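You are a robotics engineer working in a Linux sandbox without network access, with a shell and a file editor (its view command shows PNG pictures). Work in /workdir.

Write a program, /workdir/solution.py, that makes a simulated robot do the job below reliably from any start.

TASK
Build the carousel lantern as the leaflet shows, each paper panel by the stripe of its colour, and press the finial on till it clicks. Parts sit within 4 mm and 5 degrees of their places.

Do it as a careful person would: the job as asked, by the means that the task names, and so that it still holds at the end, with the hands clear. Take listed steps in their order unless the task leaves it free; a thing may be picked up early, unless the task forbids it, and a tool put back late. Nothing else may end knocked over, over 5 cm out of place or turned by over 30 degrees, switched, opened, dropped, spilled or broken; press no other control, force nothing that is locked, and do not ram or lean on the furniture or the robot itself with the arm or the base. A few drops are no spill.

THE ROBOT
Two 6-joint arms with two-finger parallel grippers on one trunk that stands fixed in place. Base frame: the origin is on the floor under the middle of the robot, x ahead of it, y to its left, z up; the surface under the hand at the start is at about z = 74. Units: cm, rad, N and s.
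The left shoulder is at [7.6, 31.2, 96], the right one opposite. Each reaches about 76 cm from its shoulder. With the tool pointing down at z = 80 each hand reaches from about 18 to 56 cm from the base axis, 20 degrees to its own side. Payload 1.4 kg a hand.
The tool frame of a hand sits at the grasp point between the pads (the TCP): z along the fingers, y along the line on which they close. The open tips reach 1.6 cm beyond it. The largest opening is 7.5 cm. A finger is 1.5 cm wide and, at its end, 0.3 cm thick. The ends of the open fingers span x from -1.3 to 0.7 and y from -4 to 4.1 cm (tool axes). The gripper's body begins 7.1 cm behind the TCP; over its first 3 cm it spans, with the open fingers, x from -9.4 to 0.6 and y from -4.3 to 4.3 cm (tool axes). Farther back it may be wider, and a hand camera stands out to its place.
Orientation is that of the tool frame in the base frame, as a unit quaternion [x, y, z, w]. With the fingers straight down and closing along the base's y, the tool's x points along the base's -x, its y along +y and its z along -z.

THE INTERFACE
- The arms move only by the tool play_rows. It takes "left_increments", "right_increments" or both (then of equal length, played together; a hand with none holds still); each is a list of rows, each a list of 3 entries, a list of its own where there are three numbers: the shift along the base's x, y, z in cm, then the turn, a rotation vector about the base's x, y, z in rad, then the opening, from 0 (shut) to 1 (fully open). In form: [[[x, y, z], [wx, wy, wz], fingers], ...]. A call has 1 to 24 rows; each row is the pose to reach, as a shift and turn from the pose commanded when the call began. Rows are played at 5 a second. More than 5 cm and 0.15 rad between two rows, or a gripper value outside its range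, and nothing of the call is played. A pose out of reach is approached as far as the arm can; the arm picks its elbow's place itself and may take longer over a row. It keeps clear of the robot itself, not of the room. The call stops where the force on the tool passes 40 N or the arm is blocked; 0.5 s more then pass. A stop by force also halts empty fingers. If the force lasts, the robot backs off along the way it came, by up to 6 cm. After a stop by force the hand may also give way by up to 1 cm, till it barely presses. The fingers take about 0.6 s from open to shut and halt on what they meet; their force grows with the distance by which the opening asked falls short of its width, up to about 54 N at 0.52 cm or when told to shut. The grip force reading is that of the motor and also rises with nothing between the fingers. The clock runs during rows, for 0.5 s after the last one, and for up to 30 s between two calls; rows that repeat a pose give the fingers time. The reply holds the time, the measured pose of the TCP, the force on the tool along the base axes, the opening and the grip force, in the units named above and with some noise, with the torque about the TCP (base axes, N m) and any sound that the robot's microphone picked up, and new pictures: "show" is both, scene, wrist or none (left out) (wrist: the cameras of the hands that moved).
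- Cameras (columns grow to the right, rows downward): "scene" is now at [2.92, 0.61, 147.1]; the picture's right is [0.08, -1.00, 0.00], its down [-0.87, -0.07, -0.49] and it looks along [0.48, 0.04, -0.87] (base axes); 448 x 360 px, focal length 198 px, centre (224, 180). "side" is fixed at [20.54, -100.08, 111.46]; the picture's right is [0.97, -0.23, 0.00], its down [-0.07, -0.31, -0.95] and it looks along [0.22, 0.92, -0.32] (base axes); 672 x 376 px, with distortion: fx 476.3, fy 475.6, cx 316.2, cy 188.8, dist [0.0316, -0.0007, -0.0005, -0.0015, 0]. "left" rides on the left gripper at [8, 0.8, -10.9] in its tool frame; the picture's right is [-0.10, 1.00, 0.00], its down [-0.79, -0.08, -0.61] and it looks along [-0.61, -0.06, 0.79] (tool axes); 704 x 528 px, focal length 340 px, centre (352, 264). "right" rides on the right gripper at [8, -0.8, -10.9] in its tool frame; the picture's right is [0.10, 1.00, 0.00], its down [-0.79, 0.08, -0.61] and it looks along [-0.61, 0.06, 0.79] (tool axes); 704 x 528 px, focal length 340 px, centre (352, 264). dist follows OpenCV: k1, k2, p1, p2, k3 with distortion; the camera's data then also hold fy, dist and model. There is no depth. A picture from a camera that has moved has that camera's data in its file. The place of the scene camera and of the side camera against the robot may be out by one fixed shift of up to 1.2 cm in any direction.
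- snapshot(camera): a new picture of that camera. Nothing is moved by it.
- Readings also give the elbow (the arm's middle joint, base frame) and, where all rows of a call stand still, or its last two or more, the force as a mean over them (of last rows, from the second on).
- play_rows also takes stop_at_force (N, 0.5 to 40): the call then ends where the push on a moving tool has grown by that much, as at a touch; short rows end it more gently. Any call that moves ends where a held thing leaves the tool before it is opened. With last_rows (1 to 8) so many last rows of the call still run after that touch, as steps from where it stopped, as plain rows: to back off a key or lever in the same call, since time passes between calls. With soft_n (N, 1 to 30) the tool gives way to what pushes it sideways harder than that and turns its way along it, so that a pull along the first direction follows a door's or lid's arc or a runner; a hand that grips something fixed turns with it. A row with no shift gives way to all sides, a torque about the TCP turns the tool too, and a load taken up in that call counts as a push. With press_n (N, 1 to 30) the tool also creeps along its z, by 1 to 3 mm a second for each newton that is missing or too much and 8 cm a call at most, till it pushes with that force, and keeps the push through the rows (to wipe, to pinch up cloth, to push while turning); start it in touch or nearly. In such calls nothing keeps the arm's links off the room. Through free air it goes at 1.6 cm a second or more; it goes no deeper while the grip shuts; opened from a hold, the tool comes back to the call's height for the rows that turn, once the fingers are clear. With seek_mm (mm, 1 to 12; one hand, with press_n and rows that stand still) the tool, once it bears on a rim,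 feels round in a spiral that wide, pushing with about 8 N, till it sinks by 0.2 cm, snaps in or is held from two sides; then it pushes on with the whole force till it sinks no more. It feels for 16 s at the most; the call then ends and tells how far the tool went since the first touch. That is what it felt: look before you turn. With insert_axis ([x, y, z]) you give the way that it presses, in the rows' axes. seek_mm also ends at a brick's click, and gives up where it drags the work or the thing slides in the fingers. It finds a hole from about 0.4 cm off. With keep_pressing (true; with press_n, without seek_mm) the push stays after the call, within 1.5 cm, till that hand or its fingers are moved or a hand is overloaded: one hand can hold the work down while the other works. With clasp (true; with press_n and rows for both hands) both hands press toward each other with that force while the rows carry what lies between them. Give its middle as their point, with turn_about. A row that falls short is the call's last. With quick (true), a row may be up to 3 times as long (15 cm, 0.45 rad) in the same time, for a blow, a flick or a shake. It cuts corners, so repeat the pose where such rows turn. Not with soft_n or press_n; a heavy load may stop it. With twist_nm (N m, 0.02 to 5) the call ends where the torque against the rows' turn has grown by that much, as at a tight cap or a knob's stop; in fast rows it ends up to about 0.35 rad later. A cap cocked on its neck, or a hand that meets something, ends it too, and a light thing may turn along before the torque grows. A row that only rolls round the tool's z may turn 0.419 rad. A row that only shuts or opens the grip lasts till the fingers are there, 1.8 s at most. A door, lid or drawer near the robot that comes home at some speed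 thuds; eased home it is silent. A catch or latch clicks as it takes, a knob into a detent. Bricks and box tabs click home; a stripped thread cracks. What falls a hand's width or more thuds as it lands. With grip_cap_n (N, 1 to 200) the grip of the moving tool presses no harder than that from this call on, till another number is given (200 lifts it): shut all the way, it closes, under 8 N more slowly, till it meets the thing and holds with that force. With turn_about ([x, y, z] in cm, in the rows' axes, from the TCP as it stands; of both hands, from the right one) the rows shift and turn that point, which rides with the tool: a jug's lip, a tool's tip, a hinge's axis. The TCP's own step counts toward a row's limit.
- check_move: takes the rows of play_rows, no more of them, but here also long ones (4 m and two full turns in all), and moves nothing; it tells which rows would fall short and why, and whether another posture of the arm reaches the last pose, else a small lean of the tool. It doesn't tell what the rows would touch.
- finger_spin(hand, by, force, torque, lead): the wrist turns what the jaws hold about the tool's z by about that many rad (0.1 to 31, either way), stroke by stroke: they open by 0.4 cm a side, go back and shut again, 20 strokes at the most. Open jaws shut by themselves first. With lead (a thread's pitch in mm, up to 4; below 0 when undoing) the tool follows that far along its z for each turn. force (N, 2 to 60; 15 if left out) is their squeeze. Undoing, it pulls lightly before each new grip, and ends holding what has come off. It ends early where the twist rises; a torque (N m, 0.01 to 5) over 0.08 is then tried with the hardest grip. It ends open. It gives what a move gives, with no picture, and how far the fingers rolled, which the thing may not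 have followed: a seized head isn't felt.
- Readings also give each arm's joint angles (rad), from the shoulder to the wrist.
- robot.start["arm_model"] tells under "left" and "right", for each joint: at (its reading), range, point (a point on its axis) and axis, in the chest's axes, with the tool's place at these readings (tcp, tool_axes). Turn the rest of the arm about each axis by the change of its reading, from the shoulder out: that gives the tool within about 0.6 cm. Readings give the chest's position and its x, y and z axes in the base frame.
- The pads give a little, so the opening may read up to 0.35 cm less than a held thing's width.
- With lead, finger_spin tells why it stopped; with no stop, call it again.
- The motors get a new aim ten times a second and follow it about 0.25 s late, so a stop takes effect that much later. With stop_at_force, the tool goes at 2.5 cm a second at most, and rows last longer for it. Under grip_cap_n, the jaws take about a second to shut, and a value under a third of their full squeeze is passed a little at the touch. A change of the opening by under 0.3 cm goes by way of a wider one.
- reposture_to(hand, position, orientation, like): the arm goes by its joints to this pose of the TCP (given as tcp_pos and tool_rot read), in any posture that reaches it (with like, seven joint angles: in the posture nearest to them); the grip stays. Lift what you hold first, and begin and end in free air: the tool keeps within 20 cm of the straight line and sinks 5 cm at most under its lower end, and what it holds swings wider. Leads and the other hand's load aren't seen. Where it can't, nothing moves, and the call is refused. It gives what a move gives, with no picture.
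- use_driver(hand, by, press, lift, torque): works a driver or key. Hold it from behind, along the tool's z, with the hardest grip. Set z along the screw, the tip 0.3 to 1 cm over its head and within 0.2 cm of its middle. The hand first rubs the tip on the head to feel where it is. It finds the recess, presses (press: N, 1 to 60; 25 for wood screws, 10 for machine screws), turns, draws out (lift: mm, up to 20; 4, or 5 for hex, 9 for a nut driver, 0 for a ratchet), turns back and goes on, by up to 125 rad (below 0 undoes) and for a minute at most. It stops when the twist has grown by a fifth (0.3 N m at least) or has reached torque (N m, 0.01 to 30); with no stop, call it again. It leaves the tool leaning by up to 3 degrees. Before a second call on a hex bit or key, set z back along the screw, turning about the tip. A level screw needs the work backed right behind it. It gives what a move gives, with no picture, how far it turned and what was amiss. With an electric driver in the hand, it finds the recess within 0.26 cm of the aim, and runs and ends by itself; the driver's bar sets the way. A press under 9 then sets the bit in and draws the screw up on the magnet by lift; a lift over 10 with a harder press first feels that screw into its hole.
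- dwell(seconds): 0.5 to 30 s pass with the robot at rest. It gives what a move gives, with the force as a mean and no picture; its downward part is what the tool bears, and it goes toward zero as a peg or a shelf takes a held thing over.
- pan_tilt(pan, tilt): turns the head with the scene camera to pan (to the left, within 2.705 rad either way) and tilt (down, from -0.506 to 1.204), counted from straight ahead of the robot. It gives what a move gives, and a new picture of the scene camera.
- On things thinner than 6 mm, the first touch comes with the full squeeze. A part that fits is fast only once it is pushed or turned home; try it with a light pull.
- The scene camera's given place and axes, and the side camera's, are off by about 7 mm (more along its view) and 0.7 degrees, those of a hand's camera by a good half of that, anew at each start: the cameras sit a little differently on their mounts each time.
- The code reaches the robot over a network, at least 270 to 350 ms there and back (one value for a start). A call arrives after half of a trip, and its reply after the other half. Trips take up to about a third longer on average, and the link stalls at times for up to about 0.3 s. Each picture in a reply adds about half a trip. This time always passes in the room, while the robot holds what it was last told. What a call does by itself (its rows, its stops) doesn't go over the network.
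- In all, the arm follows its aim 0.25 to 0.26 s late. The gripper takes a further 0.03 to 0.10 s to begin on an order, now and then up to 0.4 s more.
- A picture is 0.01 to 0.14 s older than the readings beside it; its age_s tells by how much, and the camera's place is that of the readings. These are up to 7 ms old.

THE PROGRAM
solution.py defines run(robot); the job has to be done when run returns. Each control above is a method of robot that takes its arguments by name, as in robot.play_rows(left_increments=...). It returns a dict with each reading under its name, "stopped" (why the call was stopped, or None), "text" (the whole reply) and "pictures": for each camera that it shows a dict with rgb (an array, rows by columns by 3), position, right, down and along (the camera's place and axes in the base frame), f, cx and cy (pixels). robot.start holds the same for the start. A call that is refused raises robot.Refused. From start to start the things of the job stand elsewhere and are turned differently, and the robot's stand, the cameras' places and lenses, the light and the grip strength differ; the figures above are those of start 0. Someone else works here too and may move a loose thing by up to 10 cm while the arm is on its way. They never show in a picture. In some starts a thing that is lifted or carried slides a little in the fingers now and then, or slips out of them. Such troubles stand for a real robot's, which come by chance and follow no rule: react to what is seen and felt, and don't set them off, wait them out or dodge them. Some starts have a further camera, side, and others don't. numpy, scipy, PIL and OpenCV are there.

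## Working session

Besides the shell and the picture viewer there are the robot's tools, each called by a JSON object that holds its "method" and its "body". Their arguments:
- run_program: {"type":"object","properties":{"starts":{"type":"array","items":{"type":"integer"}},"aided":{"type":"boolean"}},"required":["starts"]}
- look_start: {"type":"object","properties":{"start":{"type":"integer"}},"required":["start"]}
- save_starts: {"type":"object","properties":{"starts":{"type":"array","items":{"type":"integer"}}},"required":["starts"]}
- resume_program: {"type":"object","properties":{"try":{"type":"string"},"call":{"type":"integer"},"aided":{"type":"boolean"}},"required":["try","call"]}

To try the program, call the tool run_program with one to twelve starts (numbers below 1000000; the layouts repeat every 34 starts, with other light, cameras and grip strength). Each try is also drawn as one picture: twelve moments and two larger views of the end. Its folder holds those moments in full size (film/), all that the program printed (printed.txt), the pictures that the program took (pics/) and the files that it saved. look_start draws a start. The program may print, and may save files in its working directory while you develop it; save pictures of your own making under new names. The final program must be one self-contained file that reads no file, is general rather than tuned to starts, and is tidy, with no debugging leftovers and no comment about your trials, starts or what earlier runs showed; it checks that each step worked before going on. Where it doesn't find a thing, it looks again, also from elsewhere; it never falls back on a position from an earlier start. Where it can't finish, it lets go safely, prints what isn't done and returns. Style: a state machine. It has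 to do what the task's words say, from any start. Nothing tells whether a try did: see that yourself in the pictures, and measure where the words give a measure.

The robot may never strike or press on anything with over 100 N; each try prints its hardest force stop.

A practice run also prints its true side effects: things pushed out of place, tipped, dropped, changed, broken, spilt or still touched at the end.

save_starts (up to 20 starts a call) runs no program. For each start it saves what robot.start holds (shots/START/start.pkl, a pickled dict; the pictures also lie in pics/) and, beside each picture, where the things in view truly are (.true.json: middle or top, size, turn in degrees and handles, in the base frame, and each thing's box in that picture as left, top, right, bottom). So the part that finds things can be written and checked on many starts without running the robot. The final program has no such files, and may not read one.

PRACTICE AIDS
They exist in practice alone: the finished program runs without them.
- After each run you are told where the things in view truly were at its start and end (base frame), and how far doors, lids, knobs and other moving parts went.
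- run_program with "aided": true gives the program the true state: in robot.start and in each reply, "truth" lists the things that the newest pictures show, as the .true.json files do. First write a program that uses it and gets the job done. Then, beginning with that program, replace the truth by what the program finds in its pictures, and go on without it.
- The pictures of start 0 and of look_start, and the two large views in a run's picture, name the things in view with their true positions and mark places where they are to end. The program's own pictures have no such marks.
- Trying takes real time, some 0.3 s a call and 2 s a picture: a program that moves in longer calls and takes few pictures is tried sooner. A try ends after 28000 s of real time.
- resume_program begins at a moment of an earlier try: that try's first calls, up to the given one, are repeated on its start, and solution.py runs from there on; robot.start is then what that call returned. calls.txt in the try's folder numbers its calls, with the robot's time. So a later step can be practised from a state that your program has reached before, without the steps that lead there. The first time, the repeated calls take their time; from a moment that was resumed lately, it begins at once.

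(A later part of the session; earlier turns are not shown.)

```bash
cd /workdir && cat src/world.py src/vision.py
```

```text
# ---------------------------------------------------------------- the estimate of where everything is

STATE_SIZE = 210


class Body:
    """A thing with an uncertain pose, which rides with its parent."""

    def __init__(self, world, name, shape=None):
        self.name, self.shape = name, shape
        self.parent, self.local = None, None
        self.slots = world.reserve(self, 6)

    def pose(self):
        return self.local if self.parent is None else self.parent.pose() @ self.local

    def jacobian(self):
        J = np.zeros((6, STATE_SIZE)) if self.parent is None else self.parent.jacobian()
        J[:, self.slots] += adjoint(self.pose())
        return J

    def correct(self, step):
        if self.local is not None:
            self.local = self.local @ screw(step[self.slots])

    def rides_on(self, node):
        return self is node or self.parent is node or (isinstance(self.parent, Body) and self.parent.rides_on(node))


class World:
    """One Kalman filter over the errors of both arms, their cameras and all things."""

    def __init__(self):
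        self.covariance = np.zeros((STATE_SIZE, STATE_SIZE))
        self.nodes, self.arms, self.used = [], [], 0

    def reserve(self, node, size):
        self.nodes.append(node)
        self.used += size
        return slice(self.used - size, self.used)

    def things(self):
        return [n for n in self.nodes if isinstance(n, Body) and n.shape is not None and n.local is not None]

    def forget(self, slots):
        self.covariance[slots, :] = 0.0
        self.covariance[:, slots] = 0.0

    def put(self, body, local, sigma, parent=None, about=None):
        body.parent, body.local = parent, local
        self.forget(body.slots)
        self.loosen(body, sigma, about)

    def loosen(self, body, sigma, about=None):
        """Adds doubt about a pose: shifts and turns along the axes of `about`, or the body's own."""
        A = np.eye(6) if about is None else adjoint(inv(body.pose()) @ about)
        self.covariance[body.slots, body.slots] += (A * np.square(sigma)) @ A.T

    def attach(self, body, parent):
        """From now on the body rides with this parent; where it is stays as known."""
        F = np.eye(STATE_SIZE)
        F[body.slots] = self.sensitivity(parent, body)
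        body.local = body.pose() if parent is None else inv(parent.pose()) @ body.pose()
        body.parent = parent
        self.covariance = F @ self.covariance @ F.T

    @staticmethod
    def sensitivity(seen_from, body):
        J = body.jacobian() if seen_from is None else body.jacobian() - seen_from.jacobian()
        return adjoint(inv(body.pose())) @ J

    def doubt(self, seen_from, body):
        """The covariance of a body's pose against another node, in the body's axes."""
        H = self.sensitivity(seen_from, body)
        return H @ self.covariance @ H.T + np.diag([1e-6] * 3 + [1e-9] * 3)

    def measure(self, seen_from, body, seen, information, pull):
        """Takes in that the body was seen near the pose `seen`, with this information about it."""
        total = np.zeros(STATE_SIZE)
        for _ in range(3):
            H = self.sensitivity(seen_from, body)
            here = body.pose() if seen_from is None else inv(seen_from.pose()) @ body.pose()
            PH = self.covariance @ H.T
            gain = PH @ np.linalg.inv(np.eye(6) + information @ H @ PH)
            step = gain @ (pull + information @ (unscrew(inv(here) @ seen) + H @ total)) - total
            for node in self.nodes:
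                node.correct(step)
            total += step
        self.covariance -= gain @ information @ PH.T
        self.covariance = (self.covariance + self.covariance.T) / 2


class Solids:
    """The boxes and drums of some bodies, ready for tests of distance and of sight."""

    def __init__(self, placed):
        rows = [np.zeros((0, 16))]
        for shape, T in placed:
            back = inv(T)
            turn = np.tile(back[:3, :3].ravel(), (len(shape.solids), 1))
            rows.append(np.hstack([turn, back[:3, 3] - shape.solids[:, :3], shape.solids[:, 3:]]))
        rows = np.vstack(rows)
        self.turn, self.offset = rows[:, :9].reshape(-1, 3, 3), rows[:, 9:12, None]
        self.half, self.is_round = rows[:, 12:15, None], rows[:, 15] > 0

    def gap(self, balls):
        """The least room between these solids and some balls (x, y, z, radius)."""
        if len(self.half) == 0 or len(balls) == 0:
            return 99.0
        p = np.abs(self.turn @ balls[:, :3].T + self.offset)
        p[self.is_round, 0] = np.hypot(p[self.is_round, 0], p[self.is_round, 1])
        p[self.is_round, 1] = 0.0
        p -= self.half
        outside = np.sqrt(np.square(np.maximum(p, 0.0)).sum(1))
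        return float((outside + np.minimum(p.max(1), 0.0) - balls[:, 3]).min())

    def hide(self, points, eye, grow):
        p = self.turn @ points.T + self.offset
        d = self.turn @ (eye - points).T + 1e-9
        half = np.maximum(self.half + grow, 1e-3)
        near, far = (-half * np.sign(d) - p) / d, (half * np.sign(d) - p) / d
        p, d = p[self.is_round, :2], d[self.is_round, :2]
        a, b = (d * d).sum(1), (p * d).sum(1)
        root = b * b - a * ((p * p).sum(1) - half[self.is_round, 0] ** 2)
        root = np.sign(root) * np.sqrt(np.abs(root))
        near[self.is_round, 0], far[self.is_round, 0] = (-b - root) / a, (root - b) / a
        near, far = near.max(1), far.min(1)
        return ((near < far) & (far > 0.0) & (near < 1.0)).any(0)


def balls_hide(balls, points, eye, grow):
    rays = points - eye
    length = np.linalg.norm(rays, axis=1)
    centres = balls[:, :3] - eye
    along = np.clip(centres @ (rays / length[:, None]).T, 0.0, None)
    reach = np.minimum(along, length)
    apart = np.square(centres).sum(1)[:, None] - 2 * along * reach + reach * reach
    return (apart < np.square(balls[:, 3:] + grow)).any(0)


# ---------------------------------------------------------------- pictures

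def tone_match(hsv, tone):
    """How well (0 to 1) colours fit tones, given as rows of TONE_TABLE."""
    off = np.abs((hsv[..., 0] - tone[..., 0] + 180.0) % 360.0 - 180.0)
    fit = np.minimum((tone[..., 1] - off) / 6.0,
                     np.minimum(hsv[..., 1] - tone[..., 2], hsv[..., 2] - tone[..., 4]) / 0.1)
    fit = np.minimum(fit, np.minimum(tone[..., 3] - hsv[..., 1], tone[..., 5] - hsv[..., 2]) / 0.1)
    return np.clip(fit + 0.5, 0.0, 1.0)


def open_ended(table):
    table = table.copy()
    table[:, [2, 4]] -= table[:, [2, 4]] <= 0.0
    table[:, [3, 5]] += table[:, [3, 5]] >= 1.0
    return table


TONE_LIMITS = open_ended(TONE_TABLE)
LEAST_OUTLINE, SEARCH_REACH = 25.0, 40.0                      # pixels
UNNOTICED = np.array([0.08, 0.08, 0.08, 0.008, 0.008, 0.008])   # how far anything may have shifted unseen
SURPRISE = 25.0


def sample(image, uv, border=0.0):
    uv = uv.astype(np.float32)
    return cv2.remap(image, uv[..., 0], uv[..., 1], cv2.INTER_LINEAR, borderValue=border)


def camera_pose(data):
    axes = np.array([data["right"], data["down"], data["along"]], float).T
    return pose(data["position"], Rotation.from_matrix(axes).as_matrix())


class Picture:
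    """A picture, and the finding and measuring of things in it."""

    def __init__(self, world, camera, data, grey_part):
        self.world, self.camera = world, camera
        self.focal, self.centre = data["f"], np.array([data["cx"] - 0.5, data["cy"] - 0.5])
        rgb = np.asarray(data["rgb"], np.float32) / 255.0
        self.size = np.array(rgb.shape[1::-1])
        grey = self.project(apply(inv(camera.pose()), grey_part))
        cast = np.median(sample(rgb, np.clip(grey, 1, self.size - 2)[None])[0], 0) + 0.02
        burnt = np.clip((rgb.min(2, keepdims=True) - 0.85) / 0.1, 0.0, 1.0)
        self.rgb = rgb * (burnt + (1 - burnt) * np.clip(cast[1] / cast, 0.87, 1.15) ** 0.8).astype(np.float32)
        self.hsv = cv2.cvtColor(self.rgb, cv2.COLOR_RGB2HSV)
        self.maps = {}

    def project(self, points):
        return points[..., :2] / np.maximum(points[..., 2:], 0.5) * self.focal + self.centre

    def inside(self, uv, border=4):
        return ((uv > border) & (uv < self.size - 1 - border)).all(-1)

    def tone_map(self, tone, blur):
        key = (tone, round(blur, 1))
        if key not in self.maps:
            if (tone, 0) not in self.maps:
                self.maps[tone, 0] = tone_match(self.hsv, TONE_LIMITS[tone])
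            self.maps[key] = cv2.GaussianBlur(self.maps[tone, 0], (0, 0), max(blur, 0.3))
        return self.maps[key]

    def hidden(self, points, body):
        """Which of these points of a body the arms or other things hide."""
        eye = self.camera.pose()[:3, 3]
        others = Solids([(b.shape, b.pose()) for b in self.world.things() if b is not body])
        return others.hide(points, eye, 0.04) | self.behind_arms(points)

    def behind_arms(self, points):
        eye = self.camera.pose()[:3, 3]
        balls = np.vstack([arm.balls() for arm in self.world.arms])
        return balls_hide(balls[np.linalg.norm(balls[:, :3] - eye, axis=1) > balls[:, 3] + 2.5], points, eye, 0.15)

    # ---- the search by colour

    def colour_score(self, spots, poses, blur):
        """For many poses of a body in the camera's frame: how well its spots' colours fit (up to 1)."""
        uv = self.project(spots[:, :3] @ poses[:, :3, :3].transpose(0, 2, 1) + poses[:, None, :3, 3])
        score = np.zeros(len(poses))
        for tone in np.unique(spots[:, 3]).astype(int):
            some = spots[:, 3] == tone
            for k in range(0, len(poses), 30000):
                score[k:k + 30000] += sample(self.tone_map(tone, blur), uv[k:k + 30000, some], 0.1) @ spots[some, 4]
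        return score / np.maximum(spots[:, 4], 0.0).sum()

    def colour_fit(self, spots, seen, doubt):
        """The best fit by colour near a pose in the camera's frame, and its score."""
        root = np.linalg.cholesky(doubt)
        g = np.eye(3)[:2] @ seen[:3, :3] * self.focal / max(seen[2, 3], 5.0)
        rows = np.vstack([np.hstack([np.tile(v, (len(spots), 1)), np.cross(spots[:, :3], v)]) for v in g]) @ root
        spread = rows.T @ rows / len(rows)
        width = max(math.sqrt(np.trace(spread)) / 2, 1.0)
        tries = RANDOM.normal(size=(1500, 6)) * 1.3
        while True:
            twists = tries @ root.T
            poses = np.tile(np.eye(4), (len(tries), 1, 1))
            poses[:, :3, :3] = Rotation.from_rotvec(twists[:, 3:]).as_matrix()
            poses[:, :3, 3] = twists[:, :3] + np.cross(twists[:, 3:], twists[:, :3]) / 2
            poses = seen @ poses
            score = self.colour_score(spots, poses, min(width / 2, 6.0) if width > 1.0 else 0.5)
            order = np.argsort(0.004 * np.square(tries).sum(1) - score)
            if width <= 1.0:
                return poses[order[0]], float(score[order[0]])
            width /= 1.4
            jitter = np.linalg.cholesky(np.linalg.inv(4 * np.eye(6) + 3 * spread / width ** 2))
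            tries = np.repeat(tries[order[:25]], 24, 0) + RANDOM.normal(size=(600, 6)) @ jitter.T

    # ---- the measuring by edges

    def outline(self, body, seen):
        """The body's edge points that are in sight when it has this pose in the camera's frame."""
        eye = inv(seen)[:3, 3]
        edges = body.shape.edges(eye)
        points = apply(seen, edges[:, :3])
        edges = edges[self.inside(self.project(points)) & (points[:, 2] > 3.0)]
        edges = edges[~Solids([(body.shape, np.eye(4))]).hide(edges[:, :3], eye, -0.015)]
        return Outline(self, edges[~self.hidden(apply(self.camera.pose() @ seen, edges[:, :3]), body)], seen)

    def fit(self, body, prior, doubt):
        """The body's pose in the camera's frame by its edges, with the outline there; None if it is out of sight."""
        seen, search = prior, doubt
        outline = self.outline(body, seen)
        if outline.length() < LEAST_OUTLINE:
            return None
        if outline.spread(search) > SEARCH_REACH / 3 and len(body.shape.spots):
            spots = body.shape.spots[~self.behind_arms(apply(self.camera.pose() @ prior, body.shape.spots[:, :3]))]
            if np.maximum(spots[:, 4], 0.0).sum() > 3.0:
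                seen = self.colour_fit(spots, seen, doubt)[0]
                search = np.linalg.inv(np.linalg.inv(doubt) + outline.stiffness() / 3.0 ** 2)
                outline = self.outline(body, seen)
        for _ in range(2):
            if outline.length() >= LEAST_OUTLINE and outline.spread(search) > 1.0:
                seen = seen @ screw(outline.best_shift(search, SEARCH_REACH))
                search = np.linalg.inv(np.linalg.inv(search) + outline.stiffness() / 1.0 ** 2)
                outline = self.outline(body, seen)
        if outline.length() < LEAST_OUTLINE:
            return None
        firmness = np.linalg.inv(doubt)
        for width in (1.6, 1.2, 0.9, 0.7):
            information, pull, _ = outline.match(width)
            seen = seen @ screw(np.linalg.solve(information + firmness, pull + firmness @ unscrew(inv(seen) @ prior)))
            outline = Outline(self, outline.edges, seen)
        return seen, outline

    def locate(self, body, least=0.55, slack=UNNOTICED):
        """Measures a body where it is thought to be, give or take the slack, and updates the world with it.

        Gives True if it is there, False if it is not, and None where too little of it is in sight.
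        """
        prior = inv(self.camera.pose()) @ body.pose()
        doubt = self.world.doubt(self.camera, body)
        wide = doubt + np.diag(np.square(slack))
        fit = self.fit(body, prior, wide)
        if fit is None:
            return None
        seen, outline = fit
        information, pull, found = outline.match(0.7)
        told = information @ unscrew(inv(prior) @ seen) + pull
        jump = (np.linalg.solve(information + np.linalg.inv(wide), told)
                - np.linalg.solve(information + np.linalg.inv(doubt), told))
        has_moved = told @ jump > SURPRISE
        self.last = (found, told @ jump, outline.length())  #D
        if found < least + 0.1 * has_moved:
            return False
        if has_moved:
            self.world.covariance[body.slots, body.slots] += 4 * np.outer(jump, jump) + 0.1 * np.diag(np.square(slack))
        self.world.measure(self.camera, body, seen, information, pull)
        return True


class Outline:
    """Edge points as a picture shows them, and how they would move with the body."""

    def __init__(self, picture, edges, seen):
        self.picture, self.edges = picture, edges
        R, points = seen[:3, :3], apply(seen, edges[:, :3])
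        self.uv = picture.project(points)
        along = (picture.project(points + 0.01 * edges[:, 3:6] @ R.T) - self.uv) * 100.0
        self.step = np.linalg.norm(along, axis=1) + 1e-9
        self.along = along / self.step[:, None]
        self.normal = self.along[:, ::-1] * [-1.0, 1.0]
        inward = picture.project(points + 0.01 * edges[:, 6:9] @ R.T) - self.uv
        self.normal *= np.where((inward * self.normal).sum(1) < 0.0, -1.0, 1.0)[:, None]
        tilt = -(self.normal * points[:, :2]).sum(1) / points[:, 2]
        g = np.column_stack([self.normal, tilt]) @ R * (picture.focal / points[:, 2:])
        self.rows = np.hstack([g, np.cross(edges[:, :3], g)])
        self.number = edges[:, 10].astype(int)
        self.weight = np.minimum(self.step, 5.0) / np.maximum(self.crowd(), 1.0) ** 3

    def crowd(self):
        """More than 1 for points that lie too near to another edge to be told from it."""
        crowd = np.ones(len(self.uv))
        if len(self.uv):
            i, j = cKDTree(self.uv).query_pairs(5.0, output_type="ndarray").T
            close = ((self.number[i] != self.number[j]) & (np.abs((self.along[i] * self.along[j]).sum(1)) > 0.9)
                     & (np.abs(((self.uv[i] - self.uv[j]) * self.normal[i]).sum(1)) < 2.2))
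            crowd[i[close]] = crowd[j[close]] = 2.0
        return crowd

    def length(self):
        return float(self.weight.sum())

    def stiffness(self):
        return (self.rows.T * self.weight) @ self.rows / self.length()

    def spread(self, doubt):
        return math.sqrt(np.percentile(((self.rows @ doubt) * self.rows).sum(1), 90))

    def profiles(self, reach, step, some=slice(None)):
        """Across each edge point: offsets, the contrast there, and how much it looks like this edge."""
        pad = int(round(2.0 / step))
        count = int(math.ceil(reach / step))
        offsets = np.arange(-count - pad, count + pad + 1) * step
        uv = self.uv[some, None] + offsets[:, None] * self.normal[some, None]
        colours = sum(sample(self.picture.rgb, uv + shift * self.along[some, None]) for shift in (-1.2, 0, 1.2)) / 3
        rise = colours[:, pad + 1:len(offsets) - pad + 1] - colours[:, pad - 1:-pad - 1]
        contrast = np.linalg.norm(rise, axis=2) / (2 * step) * self.picture.inside(uv[:, pad:-pad], 1)
        tone = tone_match(cv2.cvtColor(colours[:, 2 * pad:], cv2.COLOR_RGB2HSV),
                          TONE_LIMITS[self.edges[some, 9].astype(int), None])
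        peak = contrast >= cv2.dilate(contrast, np.ones((1, 3), np.uint8))
        return offsets[pad:-pad], contrast, peak * contrast / (contrast + 0.03) * (0.3 + 0.7 * tone)

    def best_shift(self, doubt, reach):
        """The twist within this doubt that lays the outline best on the picture's edges."""
        some = np.unique(np.searchsorted(np.cumsum(self.weight), (np.arange(220) + 0.5) * self.length() / 220))
        root = np.linalg.cholesky(doubt)
        rows = self.rows[some] @ root
        width = min(self.spread(doubt), reach / 3)
        offsets, _, likeness = self.profiles(3.5 * width + 2.0, 1.0, some)
        likeness = np.square(likeness).astype(np.float32)
        spread = rows.T @ rows / len(rows)
        tries = np.vstack([np.zeros(6), RANDOM.normal(size=(2500, 6)) * 1.2])
        width = max(width / 2.5, 0.8)
        while True:
            span = int(2 * width) + 1
            padded = np.pad(likeness, ((0, 0), (span, span)))
            table = np.max([padded[:, k:k + len(offsets)] * math.exp(-0.5 * ((k - span) / width) ** 2)
                            for k in range(2 * span + 1)], 0)
            at = np.clip(np.rint(tries @ rows.T - offsets[0]).astype(int), 0, len(offsets) - 1)
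            score = table[np.arange(len(rows)), at].mean(1) - 0.004 * np.square(tries).sum(1)
            best = tries[np.argsort(-score)[:30]]
            if width <= 0.6:
                return root @ best[0]
            width /= 1.35
            jitter = np.linalg.cholesky(np.linalg.inv(4 * np.eye(6) + 2 * spread / width ** 2))
            tries = np.vstack([best, np.repeat(best, 25, 0) + RANDOM.normal(size=(750, 6)) @ jitter.T])

    def match(self, width):
        """What the nearest edges in the picture tell of the pose, and the share of points that have one."""
        offsets, contrast, likeness = self.profiles(2.5 * width + 0.5, 0.5)
        at = (likeness * np.exp(-0.5 * (offsets / (1.5 * width)) ** 2))[:, 1:-1].argmax(1) + 1
        k = np.arange(len(at))
        a, b, c = contrast[k, at - 1], contrast[k, at], contrast[k, at + 1]
        self.miss = offsets[at] + np.clip(0.25 * (a - c) / np.minimum(a - 2 * b + c, -1e-6), -0.3, 0.3)
        self.sure = np.clip((likeness[k, at] - 0.1) / 0.3, 0.0, 1.0)
        weight = self.weight * self.sure / (1 + (self.miss / (0.6 * width)) ** 2) ** 2 / (4.0 * 0.35 ** 2)
        rows = np.column_stack([self.rows, self.miss])
        shared = np.zeros((self.number.max() + 1, 7))
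        np.add.at(shared, self.number, rows * weight[:, None])
        total = (rows.T * weight) @ rows - (shared.T / (np.bincount(self.number, weight) + 1 / 0.25 ** 2)) @ shared
        found = float(self.weight @ (self.sure * (np.abs(self.miss) < 0.9))) / self.length()
        return total[:6, :6], total[:6, 6], found
```

```bash
cd /workdir && cat src/arm.py src/plan.py
```

```text
# ---------------------------------------------------------------- one arm

OPEN = 7.5
BACKLASH = np.array([3.6, 1.4, 0.4, 0.4, 1.9, 1.0]) * 1e-3
FRICTION = np.array([7.0, 21.0, 16.0, 14.0, 10.0, 9.0]) * 1e-3      # how far a joint trails its aim
DROOP = np.array([0.0, -3.0, -2.5, 0.0, 0.0, 0.0]) * 1e-3            # the aim at which a joint is unstrained
PULSE = np.array([15.0, 31.0, 22.0, 21.0, 16.0, 12.0]) * 1e-3       # the least pulse of the aim that moves a joint
PULSE_GAIN = np.array([0.35, 0.58, 0.5, 0.47, 0.36, 0.25])          # the share of the rest that the joint follows
SCATTER = np.array([1.8, 2.5, 2.7, 1.5, 1.1, 0.8]) * 1e-3           # how far it is off after a pulse
STIFFNESS = np.array([80.0, 80.0, 80.0, 10.0, 10.0, 10.0]) * 100    # N cm / rad
FEELERS = [1, 3, 4]
SAG = np.array([0.9, 1.1, 4.5, 13.0]) * 1e-3
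SLACK = 2e-3
BENDING = np.array([3.0, 2.5, 2.0, 3.0, 5.0, 2.0]) * 1e-3


def finger_balls():
    """Balls that fill a finger whose pad is the plane y = 0."""
    rows = []
    for z, radius in ((1.38, 0.22), (0.95, 0.22), (0.5, 0.25), (0.0, 0.25), (-0.5, 0.28), (-1.1, 0.35),
                      (-1.8, 0.5), (-2.7, 0.7), (-3.8, 0.95), (-5.0, 1.1), (-6.1, 1.15)):
        far = np.interp(z, (-5.1, -4.1, -1.8, 0.0, 1.6), (-9.5, -6.3, -3.2, -1.5, -0.6)) + radius
        count = int((0.7 - radius - far) / (1.5 * radius)) + 2
        rows += [(x, radius, z, radius) for x in np.linspace(far, 0.7 - radius, count)]
    return np.array(rows)


FINGER_BALLS = finger_balls()
PALM_BALLS = np.array([(x, y, -8.4, 1.5) for x in (-0.9, -3.2, -5.6, -7.9) for y in (-3.2, -1.1, 1.1, 3.2)]
                      + [(-4.4, 0, -11.5, 3.2), (-4.4, 0, -14.5, 3.1), (-4.4, 0, -17.5, 3.1)]
                      + [(x, 0, -13.2 + 0.1 * x, 0.9) for x in (0.0, 1.7, 3.4, 5.1)])


def gravity_torques(hand, q):
    _, p, axes = chain(hand, q)
    centres = np.array([(p[1] + p[2]) / 2, (p[2] + p[3]) / 2, (p[3] + p[4]) / 2, p[4] - 5.3 * axes[5]])
    weights = np.array([1.5, 1.0, 0.45, 1.2]) * 0.0981
    levers = [weights[j - 1:] @ (centres[j - 1:] - p[j]) for j in range(1, 5)]
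    return np.array([lever[0] * axis[1] - lever[1] * axis[0] for lever, axis in zip(levers, axes[1:])])


def moved_balls(T, balls):
    return np.column_stack([apply(T, balls[:, :3]), balls[:, 3]])


class Arm:
    """What an arm's readings mean, and how to aim it so that it truly arrives."""

    def __init__(self, rig, hand):
        self.rig, self.world, self.hand = rig, rig.world, hand
        self.world.arms.append(self)
        self.mount = Body(self.world, hand + " mount")
        self.world.put(self.mount, pose(shoulder(hand)), [1.5, 1.5, 1.0, 0.007, 0.007, 0.0])
        self.slots = self.world.reserve(self, 22)
        self.errors = np.concatenate([np.zeros(6), SAG, BACKLASH, np.zeros(6)])
        sigma = np.concatenate([[0.025, 0.025, 0.025, 0.05, 0.04, 0.05], 0.4 * SAG + 4e-4,
                                0.25 * BACKLASH + 2e-4, [SLACK] * 6])
        self.world.covariance[self.slots, self.slots] = np.diag(sigma ** 2)
        self.camera = Body(self.world, hand + " camera")
        self.world.put(self.camera, camera_mount(hand), [0.25, 0.25, 0.6, 0.008, 0.008, 0.008], self)
        self.read = self.joints_in(rig.robot.start)
        self.aim = self.read.copy()
        self.play, self.lean = np.zeros(6), np.zeros(6)
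        self.trail, self.pulse = np.array([DROOP + FRICTION, DROOP - FRICTION]), np.array([PULSE, PULSE])
        self.grip, self.opening, self.held = OPEN, OPEN, None
        self.refresh()
        self.world.measure(None, self, self.tool, np.diag([1.5, 1.5, 1.5, 0, 0, 0]), np.zeros(6))

    # ---- as a node of the world

    def basis(self, q, play):
        G = np.zeros((6, 22))
        G[:, :6] = G[:, 16:] = np.eye(6)
        G[1:5, 6:10] = np.diag(gravity_torques(self.hand, q))
        G[:, 10:16] = -np.diag(play)
        return G

    def refresh(self):
        G = self.basis(self.read, self.play)
        self.joints = self.read + G @ self.errors
        self.offset = self.mount.local @ pose(-shoulder(self.hand))
        self.tool, points, axes = self.chain(self.joints)
        self.twists = np.vstack([np.cross(points, axes).T, axes.T]) @ G

    def chain(self, q):
        T, points, axes = chain(self.hand, q)
        return self.offset @ T, apply(self.offset, points), axes @ self.offset[:3, :3].T

    def tool_at(self, q):
        return self.offset @ forward(self.hand, q)

    def joints_for(self, tool):
        return inverse(self.hand, inv(self.offset) @ tool)

    def pose(self):
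        return self.tool

    def jacobian(self):
        J = self.mount.jacobian()
        J[:, self.slots] = self.twists
        return J

    def correct(self, step):
        self.errors += step[self.slots]
        self.refresh()

    def hand_balls(self, opening):
        fingers = [(FINGER_BALLS + [0, opening / 2, 0, 0]) * [1, side, 1, 1] for side in (-1, 1)]
        return np.vstack(fingers + [PALM_BALLS, [8.3, 0.8 * SIDE[self.hand], -12.2, 2.0]])

    def balls(self, q=None, local=None):
        """Balls that fill the arm, and those given in the tool's frame, with these joints."""
        T, p, axes = self.chain(self.joints if q is None else q)
        links = [(*(p[1] + share * (p[2] - p[1])), 4.5) for share in (0.5, 0.75, 1.0)]
        links += [(*(p[3] + share * (p[2] + 5.0 * UP - p[3])), 4.2) for share in (0.0, 0.2, 0.4, 0.6, 0.8, 1.0)]
        links.append((*(p[4] + 7.0 * axes[4] + 0.3 * (p[3] - p[4])), 4.6))
        return np.vstack([moved_balls(T, self.hand_balls(self.opening) if local is None else local), links])

    # ---- readings

    def joints_in(self, reply):
        """The joints as read, from all that a reply tells of them."""
        q = joints_from_reading(self.hand, reply[self.hand + "_joint angles"])
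        T = forward(self.hand, q)
        turn = Rotation.from_quat(reply[self.hand + "_tool_rot"]).as_matrix()
        miss = np.concatenate([reply[self.hand + "_tcp_pos"] - T[:3, 3], rotvec(turn @ T[:3, :3].T)])
        trust = np.repeat([1 / 0.015, 1 / 0.0014], 3)
        J = jacobian(self.hand, q) * trust[:, None]
        return q + np.linalg.solve(J.T @ J + np.eye(6) / 0.0012 ** 2, J.T @ (miss * trust))

    def note(self, read, play=None):
        """Takes in a new reading; what the model cannot explain fades as the arm moves on."""
        change = read - self.read
        self.play = np.clip(self.play + change / BACKLASH, -1, 1) if play is None else play
        keep = math.exp(-np.abs(change).max() / 0.3)
        slack = slice(self.slots.stop - 6, self.slots.stop)
        P = self.world.covariance
        P[slack] *= keep
        P[:, slack] *= keep
        P[slack, slack] += np.diag((1 - keep ** 2) * SLACK ** 2 + np.minimum(0.15 * np.abs(change), 5e-4) ** 2)
        self.errors[16:] *= keep
        self.read = read
        self.refresh()

    def calm(self):
        """The aim that leaves all joints at rest where they are."""
        return self.read + self.trail.mean(0)

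    # ---- moving

    def send(self, aims, **options):
        """Plays rows that aim at these joints; false if the arm was stopped or fell short."""
        for k in range(0, len(aims), 24):
            start = forward(self.hand, self.aim)
            poses = [forward(self.hand, q) for q in aims[k:k + 24]]
            rows = [[(T[:3, 3] - start[:3, 3]).tolist(), rotvec(T[:3, :3] @ start[:3, :3].T).tolist(),
                     self.grip / OPEN] for T in poses]
            reply = self.rig.call("play_rows", **{self.hand + "_increments": rows}, **options)
            self.aim = aims[k:k + 24][-1].copy()
            self.reply = reply
            if reply["stopped"] or "out of reach" in reply["text"]:
                self.note(self.joints_in(reply))
                self.aim, self.lean = self.read.copy(), np.zeros(6)
                return False
        return True

    def in_steps(self, aims):
        """The same aims, with rows put in between where one would be too long."""
        rows, last = [], self.aim
        for q in aims:
            A, B = forward(self.hand, last), forward(self.hand, q)
            count = int(max(distance(A, B) / 4.8, angle(A, B) / 0.144)) + 1
            rows += [last + (q - last) * (k + 1) / count for k in range(count)]
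            last = q
        return rows

    def follow(self, path, rest=1, free=True):
        """Takes the true joints along a path, a row for each point, leading each joint by its friction."""
        aims, last, play = [], self.joints, self.play.copy()
        edge, stretch = last.copy(), np.zeros(6)
        for q in path:
            going = np.abs(q - edge) > 0.0015
            lean = np.where(going, np.sign(q - edge), self.lean)
            stretch = np.where(lean == self.lean, stretch, 0.0) + np.abs(q - last)
            edge = np.where(going, q, edge)
            play, self.lean, last = np.where(going, lean, play), lean, q
            aims.append(q - self.basis(q, play) @ self.errors + ((1 + np.outer([1, -1], lean)) * self.trail).mean(0))
        before = self.read
        if not self.send(self.in_steps(aims) + [aims[-1]] * rest):
            return False
        read = self.joints_in(self.reply)
        self.note(read, np.where(stretch > 0.012, play, np.clip(self.play + (read - before) / BACKLASH, -1, 1)))
        if free:
            which = (self.lean < 0).astype(int), np.arange(6)
            news = np.clip(self.aim - self.read - self.trail[which], -0.5 * FRICTION, 0.5 * FRICTION)
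            self.trail[which] += 0.2 * (stretch > 0.03) * news
        else:
            self.strained()
        return True

    def strained(self):
        """A push bends the arm in ways that its readings do not show."""
        slack = slice(self.slots.stop - 6, self.slots.stop)
        self.world.covariance[slack, slack] += np.diag(np.square(BENDING))

    def line(self, goal, step=1.0, start=None):
        """The joints along a straight way of the tool, or None if it leaves the arm's reach."""
        start = self.tool if start is None else start
        count = int(max(distance(start, goal) / step, angle(start, goal) / (0.04 * step))) + 1
        path = [self.joints_for(between(start, goal, (k + 1) / count)) for k in range(count)]
        return path if min(map(joint_margin, path)) > 0.0 else None

    def glide(self, goal, step=1.0, **options):
        path = self.line(goal, step)
        return path is not None and self.follow(path, **options)

    def nudge(self, change):
        """Knocks some joints on by small steps, with one short pulse of their aims, and leaves all calm."""
        way = np.sign(change) * (np.abs(change) > 3e-4)
        wanted = np.abs(way) * (change + BACKLASH * (way - self.play))
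        which = (way < 0).astype(int), np.arange(6)
        calm, before = self.calm(), self.read
        self.lean = np.zeros(6)
        if not self.send(self.in_steps([calm, calm + way * self.pulse[which] + wanted / PULSE_GAIN, calm + wanted])):
            return False
        self.note(self.joints_in(self.reply))
        log('    nudge', wanted * 1e3, (self.read - before) * 1e3, self.pulse[which] * 1e3)  #D
        short = way * (wanted - self.read + before) / PULSE_GAIN
        self.pulse[which] = np.clip(self.pulse[which] + 0.3 * short, 0.6 * PULSE, 1.6 * PULSE)
        return True

    def levers(self, point):
        """How a frame that rides on the tool shifts and turns with each joint."""
        J = jacobian(self.hand, self.joints)
        J[:3] -= hat(self.tool[:3, :3] @ point[:3, 3]) @ J[3:]
        return J

    def fall(self, point):
        """The shift of such a frame when the shoulder alone lowers it by 1 cm."""
        J = self.levers(point)
        return -J[:3, 1] / J[2, 1]

    def miss(self, point, goal, tolerance, height=0.0):
        """How far such a frame is from its goal, and what each joint does about it, in tolerances.

        With a height, it is to be so far up the arc on which the shoulder would lower it to the goal.
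        """
        here, skew = self.tool @ point, np.eye(6)
        error = np.concatenate([goal[:3, 3] - here[:3, 3], rotvec(goal[:3, :3] @ here[:3, :3].T)])
        if height:
            error[:3] -= height * self.fall(point)
            skew[:2, 2] = self.fall(point)[:2]
        weigh = np.kron(np.eye(2), goal[:3, :3].T) @ skew / np.asarray(tolerance, float)[:, None]
        return weigh @ error, weigh @ self.levers(point)

    def is_at(self, *target):
        return np.abs(self.miss(*target)[0]).max() <= 1.0

    def settle(self, *target, tries=5):
        """Nudges the joints that help most until the frame is within the tolerance (in the goal's axes)."""
        for _ in range(tries):
            if self.is_at(*target):
                break
            error, J = self.miss(*target)
            options = []
            for used in list(itertools.product((0.0, 1.0), repeat=6))[1:]:
                A = J * used
                change = np.linalg.solve(A.T @ A + np.eye(6) / 0.03 ** 2, A.T @ error)
                change *= min(1.0, 0.02 / max(np.abs(change).max(), 1e-9))
                risk = np.square(A).sum(0) @ (SCATTER ** 2 + np.square(0.25 * change))
                options.append((np.square(error - A @ change).sum() + risk, change))
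            if not self.nudge(min(options, key=lambda option: option[0])[1]):
                break
        return self.is_at(*target)

    def feel(self, point, shifts, step=0.2):
        """Takes such a frame through small shifts with only the shoulder and the soft wrist, ready for a touch."""
        J, path, last = self.levers(point)[:3, FEELERS], [], np.zeros(3)
        for shift in shifts:
            for s in np.linspace(last, shift, int(np.linalg.norm(shift - last) / step) + 2)[1:]:
                path.append(self.joints + np.eye(6)[:, FEELERS] @ np.linalg.solve(J, s))
            last = shift
        self.lean = np.zeros(6)
        return self.follow(path, free=False)

    def fingers(self, width, force=None):
        """Opens or shuts the grip to this width, with the arm at rest."""
        self.grip = min(width, OPEN)
        options = {} if force is None else {"grip_cap_n": force}
        if self.send([self.aim] * (4 if width == 0.0 else 2), **options):
            self.note(self.joints_in(self.reply))


class Rig:
    """The robot with its two arms and its cameras."""

    def __init__(self, robot):
        self.robot, self.world = robot, World()
        self.arms = [Arm(self, hand) for hand in HANDS]
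        self.head = Body(self.world, "scene camera")
        self.heard = ""

    def call(self, name, **arguments):
        reply = getattr(self.robot, name)(**arguments)
        self.heard += " ".join(line for line in reply["text"].splitlines() if "click" in line)
        for arm in self.arms:
            arm.opening = float(reply[arm.hand + "_opening"])
            if arm.hand + "_increments" not in arguments:
                read = arm.joints_in(reply)
                if distance(forward(arm.hand, read), forward(arm.hand, arm.read)) > 0.06:
                    arm.note(read)
        return reply

    def other(self, arm):
        return self.arms[1 - self.arms.index(arm)]

    def look(self, arm):
        data = self.robot.snapshot(camera=arm.hand)["pictures"][arm.hand]
        read = inverse(arm.hand, camera_pose(data) @ inv(camera_mount(arm.hand)))
        if read is not None and np.abs(read - arm.read).max() < 0.05:
            arm.note(read)
        rail = [(0.3, y, z) for y in np.linspace(-3, 3, 13) for z in (-7.6, -8.2, -8.8)]
        return Picture(self.world, arm.camera, data, apply(arm.tool, rail))

    def look_from_above(self):
        data = self.robot.snapshot(camera="scene")["pictures"]["scene"]
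        self.world.put(self.head, camera_pose(data), [0.5, 0.5, 0.8, 0.012, 0.012, 0.012])
        slab = [(x, y, 86.0) for x in range(6, 15, 2) for y in range(-16, 17, 4)]
        return Picture(self.world, self.head, data, np.array(slab))


# ---------------------------------------------------------------- keeping clear of things

SAFE = 1.3
BACK_OFF = 4.0


def backed_off(tool, by=BACK_OFF):
    return tool @ pose((0, 0, -by))


def shape_balls(shape):
    """Balls that roughly fill a shape's solids."""
    rows = []
    for *centre, hx, hy, hz, is_round in shape.solids:
        half = np.array([hx, hy, hz])
        radius = max(half.min(), 0.2)
        spans = np.maximum(half - radius, 0.0)
        steps = [np.linspace(-s, s, int(math.ceil(2 * s / max(1.4 * radius, 1.2) - 0.01)) + 1) for s in spans]
        points = np.array(list(itertools.product(*steps)))
        if is_round:
            points[:, :2] *= np.minimum(1.0, spans[0] / (np.hypot(*points[:, :2].T) + 1e-9))[:, None]
        rows.append(np.column_stack([points + centre, np.full(len(points), radius)]))
    return np.vstack(rows)


def balls_gap(a, b):
    return float((cdist(a[:, :3], b[:, :3]) - a[:, 3:] - b[:, 3]).min(initial=99.0))


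class Room:
    """The room that one arm has, with a given opening of its grip and what it carries."""

    def __init__(self, arm, opening=None, load=None, ignore=(), partner=None, extra=()):
        self.arm = arm
        things = [b for b in arm.world.things() if not b.rides_on(arm) and b not in ignore]
        self.solids = Solids([(b.shape, b.pose()) for b in things] + list(extra))
        self.local = arm.hand_balls(arm.opening if opening is None else opening)
        self.local[:, 3] += np.clip(-0.07 * self.local[:, 2], 0.0, 0.5)
        if load is not None:
            self.local = np.vstack([self.local, moved_balls(load[1], shape_balls(load[0]))])
        self.partner = arm.rig.other(arm).balls() if partner is None else partner

    @classmethod
    def now(cls, arm, **options):
        return cls(arm, load=None if arm.held is None else (arm.held.shape, arm.held.local), **options)

    def gap(self, q):
        if joint_margin(q) < 0.02:
            return -9.0
        balls = self.arm.balls(q, self.local)
        return min(self.solids.gap(balls), balls_gap(balls, self.partner) - 1.2)

    def gap_at(self, *tools):
        return min(self.gap(self.arm.joints_for(T)) for T in tools)

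    def way_out(self, tool):
        """A pose straight behind this one where the hand has room, or as much as it gets."""
        best, best_gap = None, -math.inf
        for by in np.arange(BACK_OFF, 13.0):
            gap = self.gap_at(backed_off(tool, by))
            if gap > best_gap + 0.15:
                best, best_gap = backed_off(tool, by), gap
            if gap > SAFE + 0.2 or gap < best_gap - 0.3:
                break
        return best

    @staticmethod
    def span(a, b):
        """At most how far anything on the arm travels between two postures."""
        return float(np.linalg.norm((b - a) * [55, 55, 50, 36, 30, 16]))

    def is_free(self, a, b, ends):
        length, done = self.span(a, b), 0.0
        while done < length:
            q = a + (b - a) * done / length
            need = min([SAFE] + [gap - 0.2 + 0.04 * self.span(q, end) for end, gap in ends])
            gap = self.gap(q)
            if gap < need:
                return False
            done += max(1.0, gap - 0.5)
        return True

    def route(self, start, goal):
        """Postures to go by in straight joint moves (two random trees that meet), or None."""
        ends = [(q, min(self.gap(q), SAFE)) for q in (start, goal)]
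        if self.is_free(start, goal, ends):
            return [start, goal]
        trees = [[[start]], [[goal]]]
        for attempt in range(500):
            grown, waiting = trees[attempt % 2], trees[1 - attempt % 2]
            if attempt < 6:
                branch = grown[0]
                T = self.arm.tool_at(branch[0])
                q = self.arm.joints_for(shifted(T, (5 * UP, -6 * T[:3, 2], 10 * UP)[attempt // 2]))
            else:
                branch = grown[RANDOM.integers(len(grown))]
                q = branch[-1] + RANDOM.normal(size=6) * [0.2, 0.2, 0.25, 0.3, 0.25, 0.4] * RANDOM.uniform(0.2, 1.3)
            if self.gap(q) > min(SAFE, ends[attempt % 2][1]) and self.is_free(branch[-1], q, ends):
                grown.append(branch + [q])
                for far in sorted(waiting, key=lambda b: self.span(b[-1], q))[:3]:
                    if self.is_free(q, far[-1], ends):
                        way = grown[-1] + far[::-1]
                        return self.shortened(way[::-1] if attempt % 2 else way, ends)
        return None

    def shortened(self, way, ends):
        for _ in range(3):
            k = 1
            while k < len(way) - 1:
                nearer = (way[k - 1] + 2 * way[k] + way[k + 1]) / 4
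                if self.is_free(way[k - 1], way[k + 1], ends):
                    del way[k]
                    continue
                if self.is_free(way[k - 1], nearer, ends) and self.is_free(nearer, way[k + 1], ends):
                    way[k] = nearer
                k += 1
        return way

    def paced(self, way):
        """A point for each row along a route: slower near things, at corners and at the ends."""
        path = []
        for a, b in zip(way, way[1:]):
            A, B = self.arm.tool_at(a), self.arm.tool_at(b)
            length = max(distance(A, B), 0.6 * self.span(a, b), 32 * angle(A, B), 1e-3)
            done = 0.0
            while done < length:
                room = self.gap(a + (b - a) * done / length)
                done += min(4.3, 1.2 + 1.2 * max(room, 0.0), 1.5 + done, 0.8 + 0.55 * (length - done))
                path.append(a + (b - a) * min(done / length, 1.0))
        return path


def viewpoint(hand, target, reach, azimuth, slant, offside):
    """The tool pose whose camera sees the target from this far, this much off the fingers' direction."""
    ray = np.array([math.sin(slant) * math.cos(azimuth), math.sin(slant) * math.sin(azimuth), -math.cos(slant)])
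    R = down(azimuth, slant - offside)
    return pose(target - reach * ray - R @ camera_mount(hand)[:3, 3], R)


def strain(q):
    """A cost for postures near the joints' ends or with the arm stretched out."""
    margin = joint_margin(q)
    return math.inf if margin < 0.05 else 6.0 * max(0.0, 0.3 - margin) ** 2 / 0.09


def share_in_sight(arm, q, points, solids, partner):
    """The share of these points that the arm's camera would see from this posture."""
    camera = arm.tool_at(q) @ arm.camera.local
    seen, eye = apply(inv(camera), points), camera[:3, 3]
    balls = np.vstack([arm.balls(q), partner])
    balls = balls[np.linalg.norm(balls[:, :3] - eye, axis=1) > balls[:, 3] + 2.5]
    framed = (np.abs(seen[:, :2]) < seen[:, 2:] * [0.95, 0.7]).all(1)
    return float(np.mean(framed & ~balls_hide(balls, points, eye, 0.4) & ~solids.hide(points, eye, 0.0)))


def best_view(arm, points, reach, wish, through=(), partner=None, extra=()):
    """A free posture from which the camera sees these points; `wish` prices its azimuth and slant."""
    room = Room.now(arm, partner=partner, extra=extra)
    solids = Solids([(b.shape, b.pose()) for b in arm.world.things() if b not in through])
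    options = []
    for azimuth, slant in itertools.product(np.arange(-180, 180, 15) * DEGREE, np.arange(12, 85, 9) * DEGREE):
        price = wish(azimuth, slant)
        for scale, offside in itertools.product((0.85, 1.0, 1.2, 1.45, 1.8), (8, 22, 36)) if price < 12 else ():
            q = arm.joints_for(viewpoint(arm.hand, points.mean(0), scale * reach, azimuth, slant, offside * DEGREE))
            if strain(q) < math.inf:
                options.append((price + strain(q) + 3 * abs(math.log(scale)) + 0.01 * room.span(q, arm.joints), q))
    best, best_cost = None, math.inf
    for cost, q in sorted(options, key=lambda option: option[0]):
        if cost >= best_cost:
            break
        if room.gap(q) > SAFE + 0.4:
            cost += 8 * (1 - share_in_sight(arm, q, points, solids, room.partner))
            if cost < best_cost:
                best, best_cost = q, cost
    return best


def liking(azimuth=None, slant=45 * DEGREE, weight=1.0):
    """A wish for views from about this direction."""
    def price(a, s):
        off = 0.0 if azimuth is None else wrap(a - azimuth)
        return weight * (np.square(off / 0.5) + np.square((s - slant) / 0.3))
    return price
```

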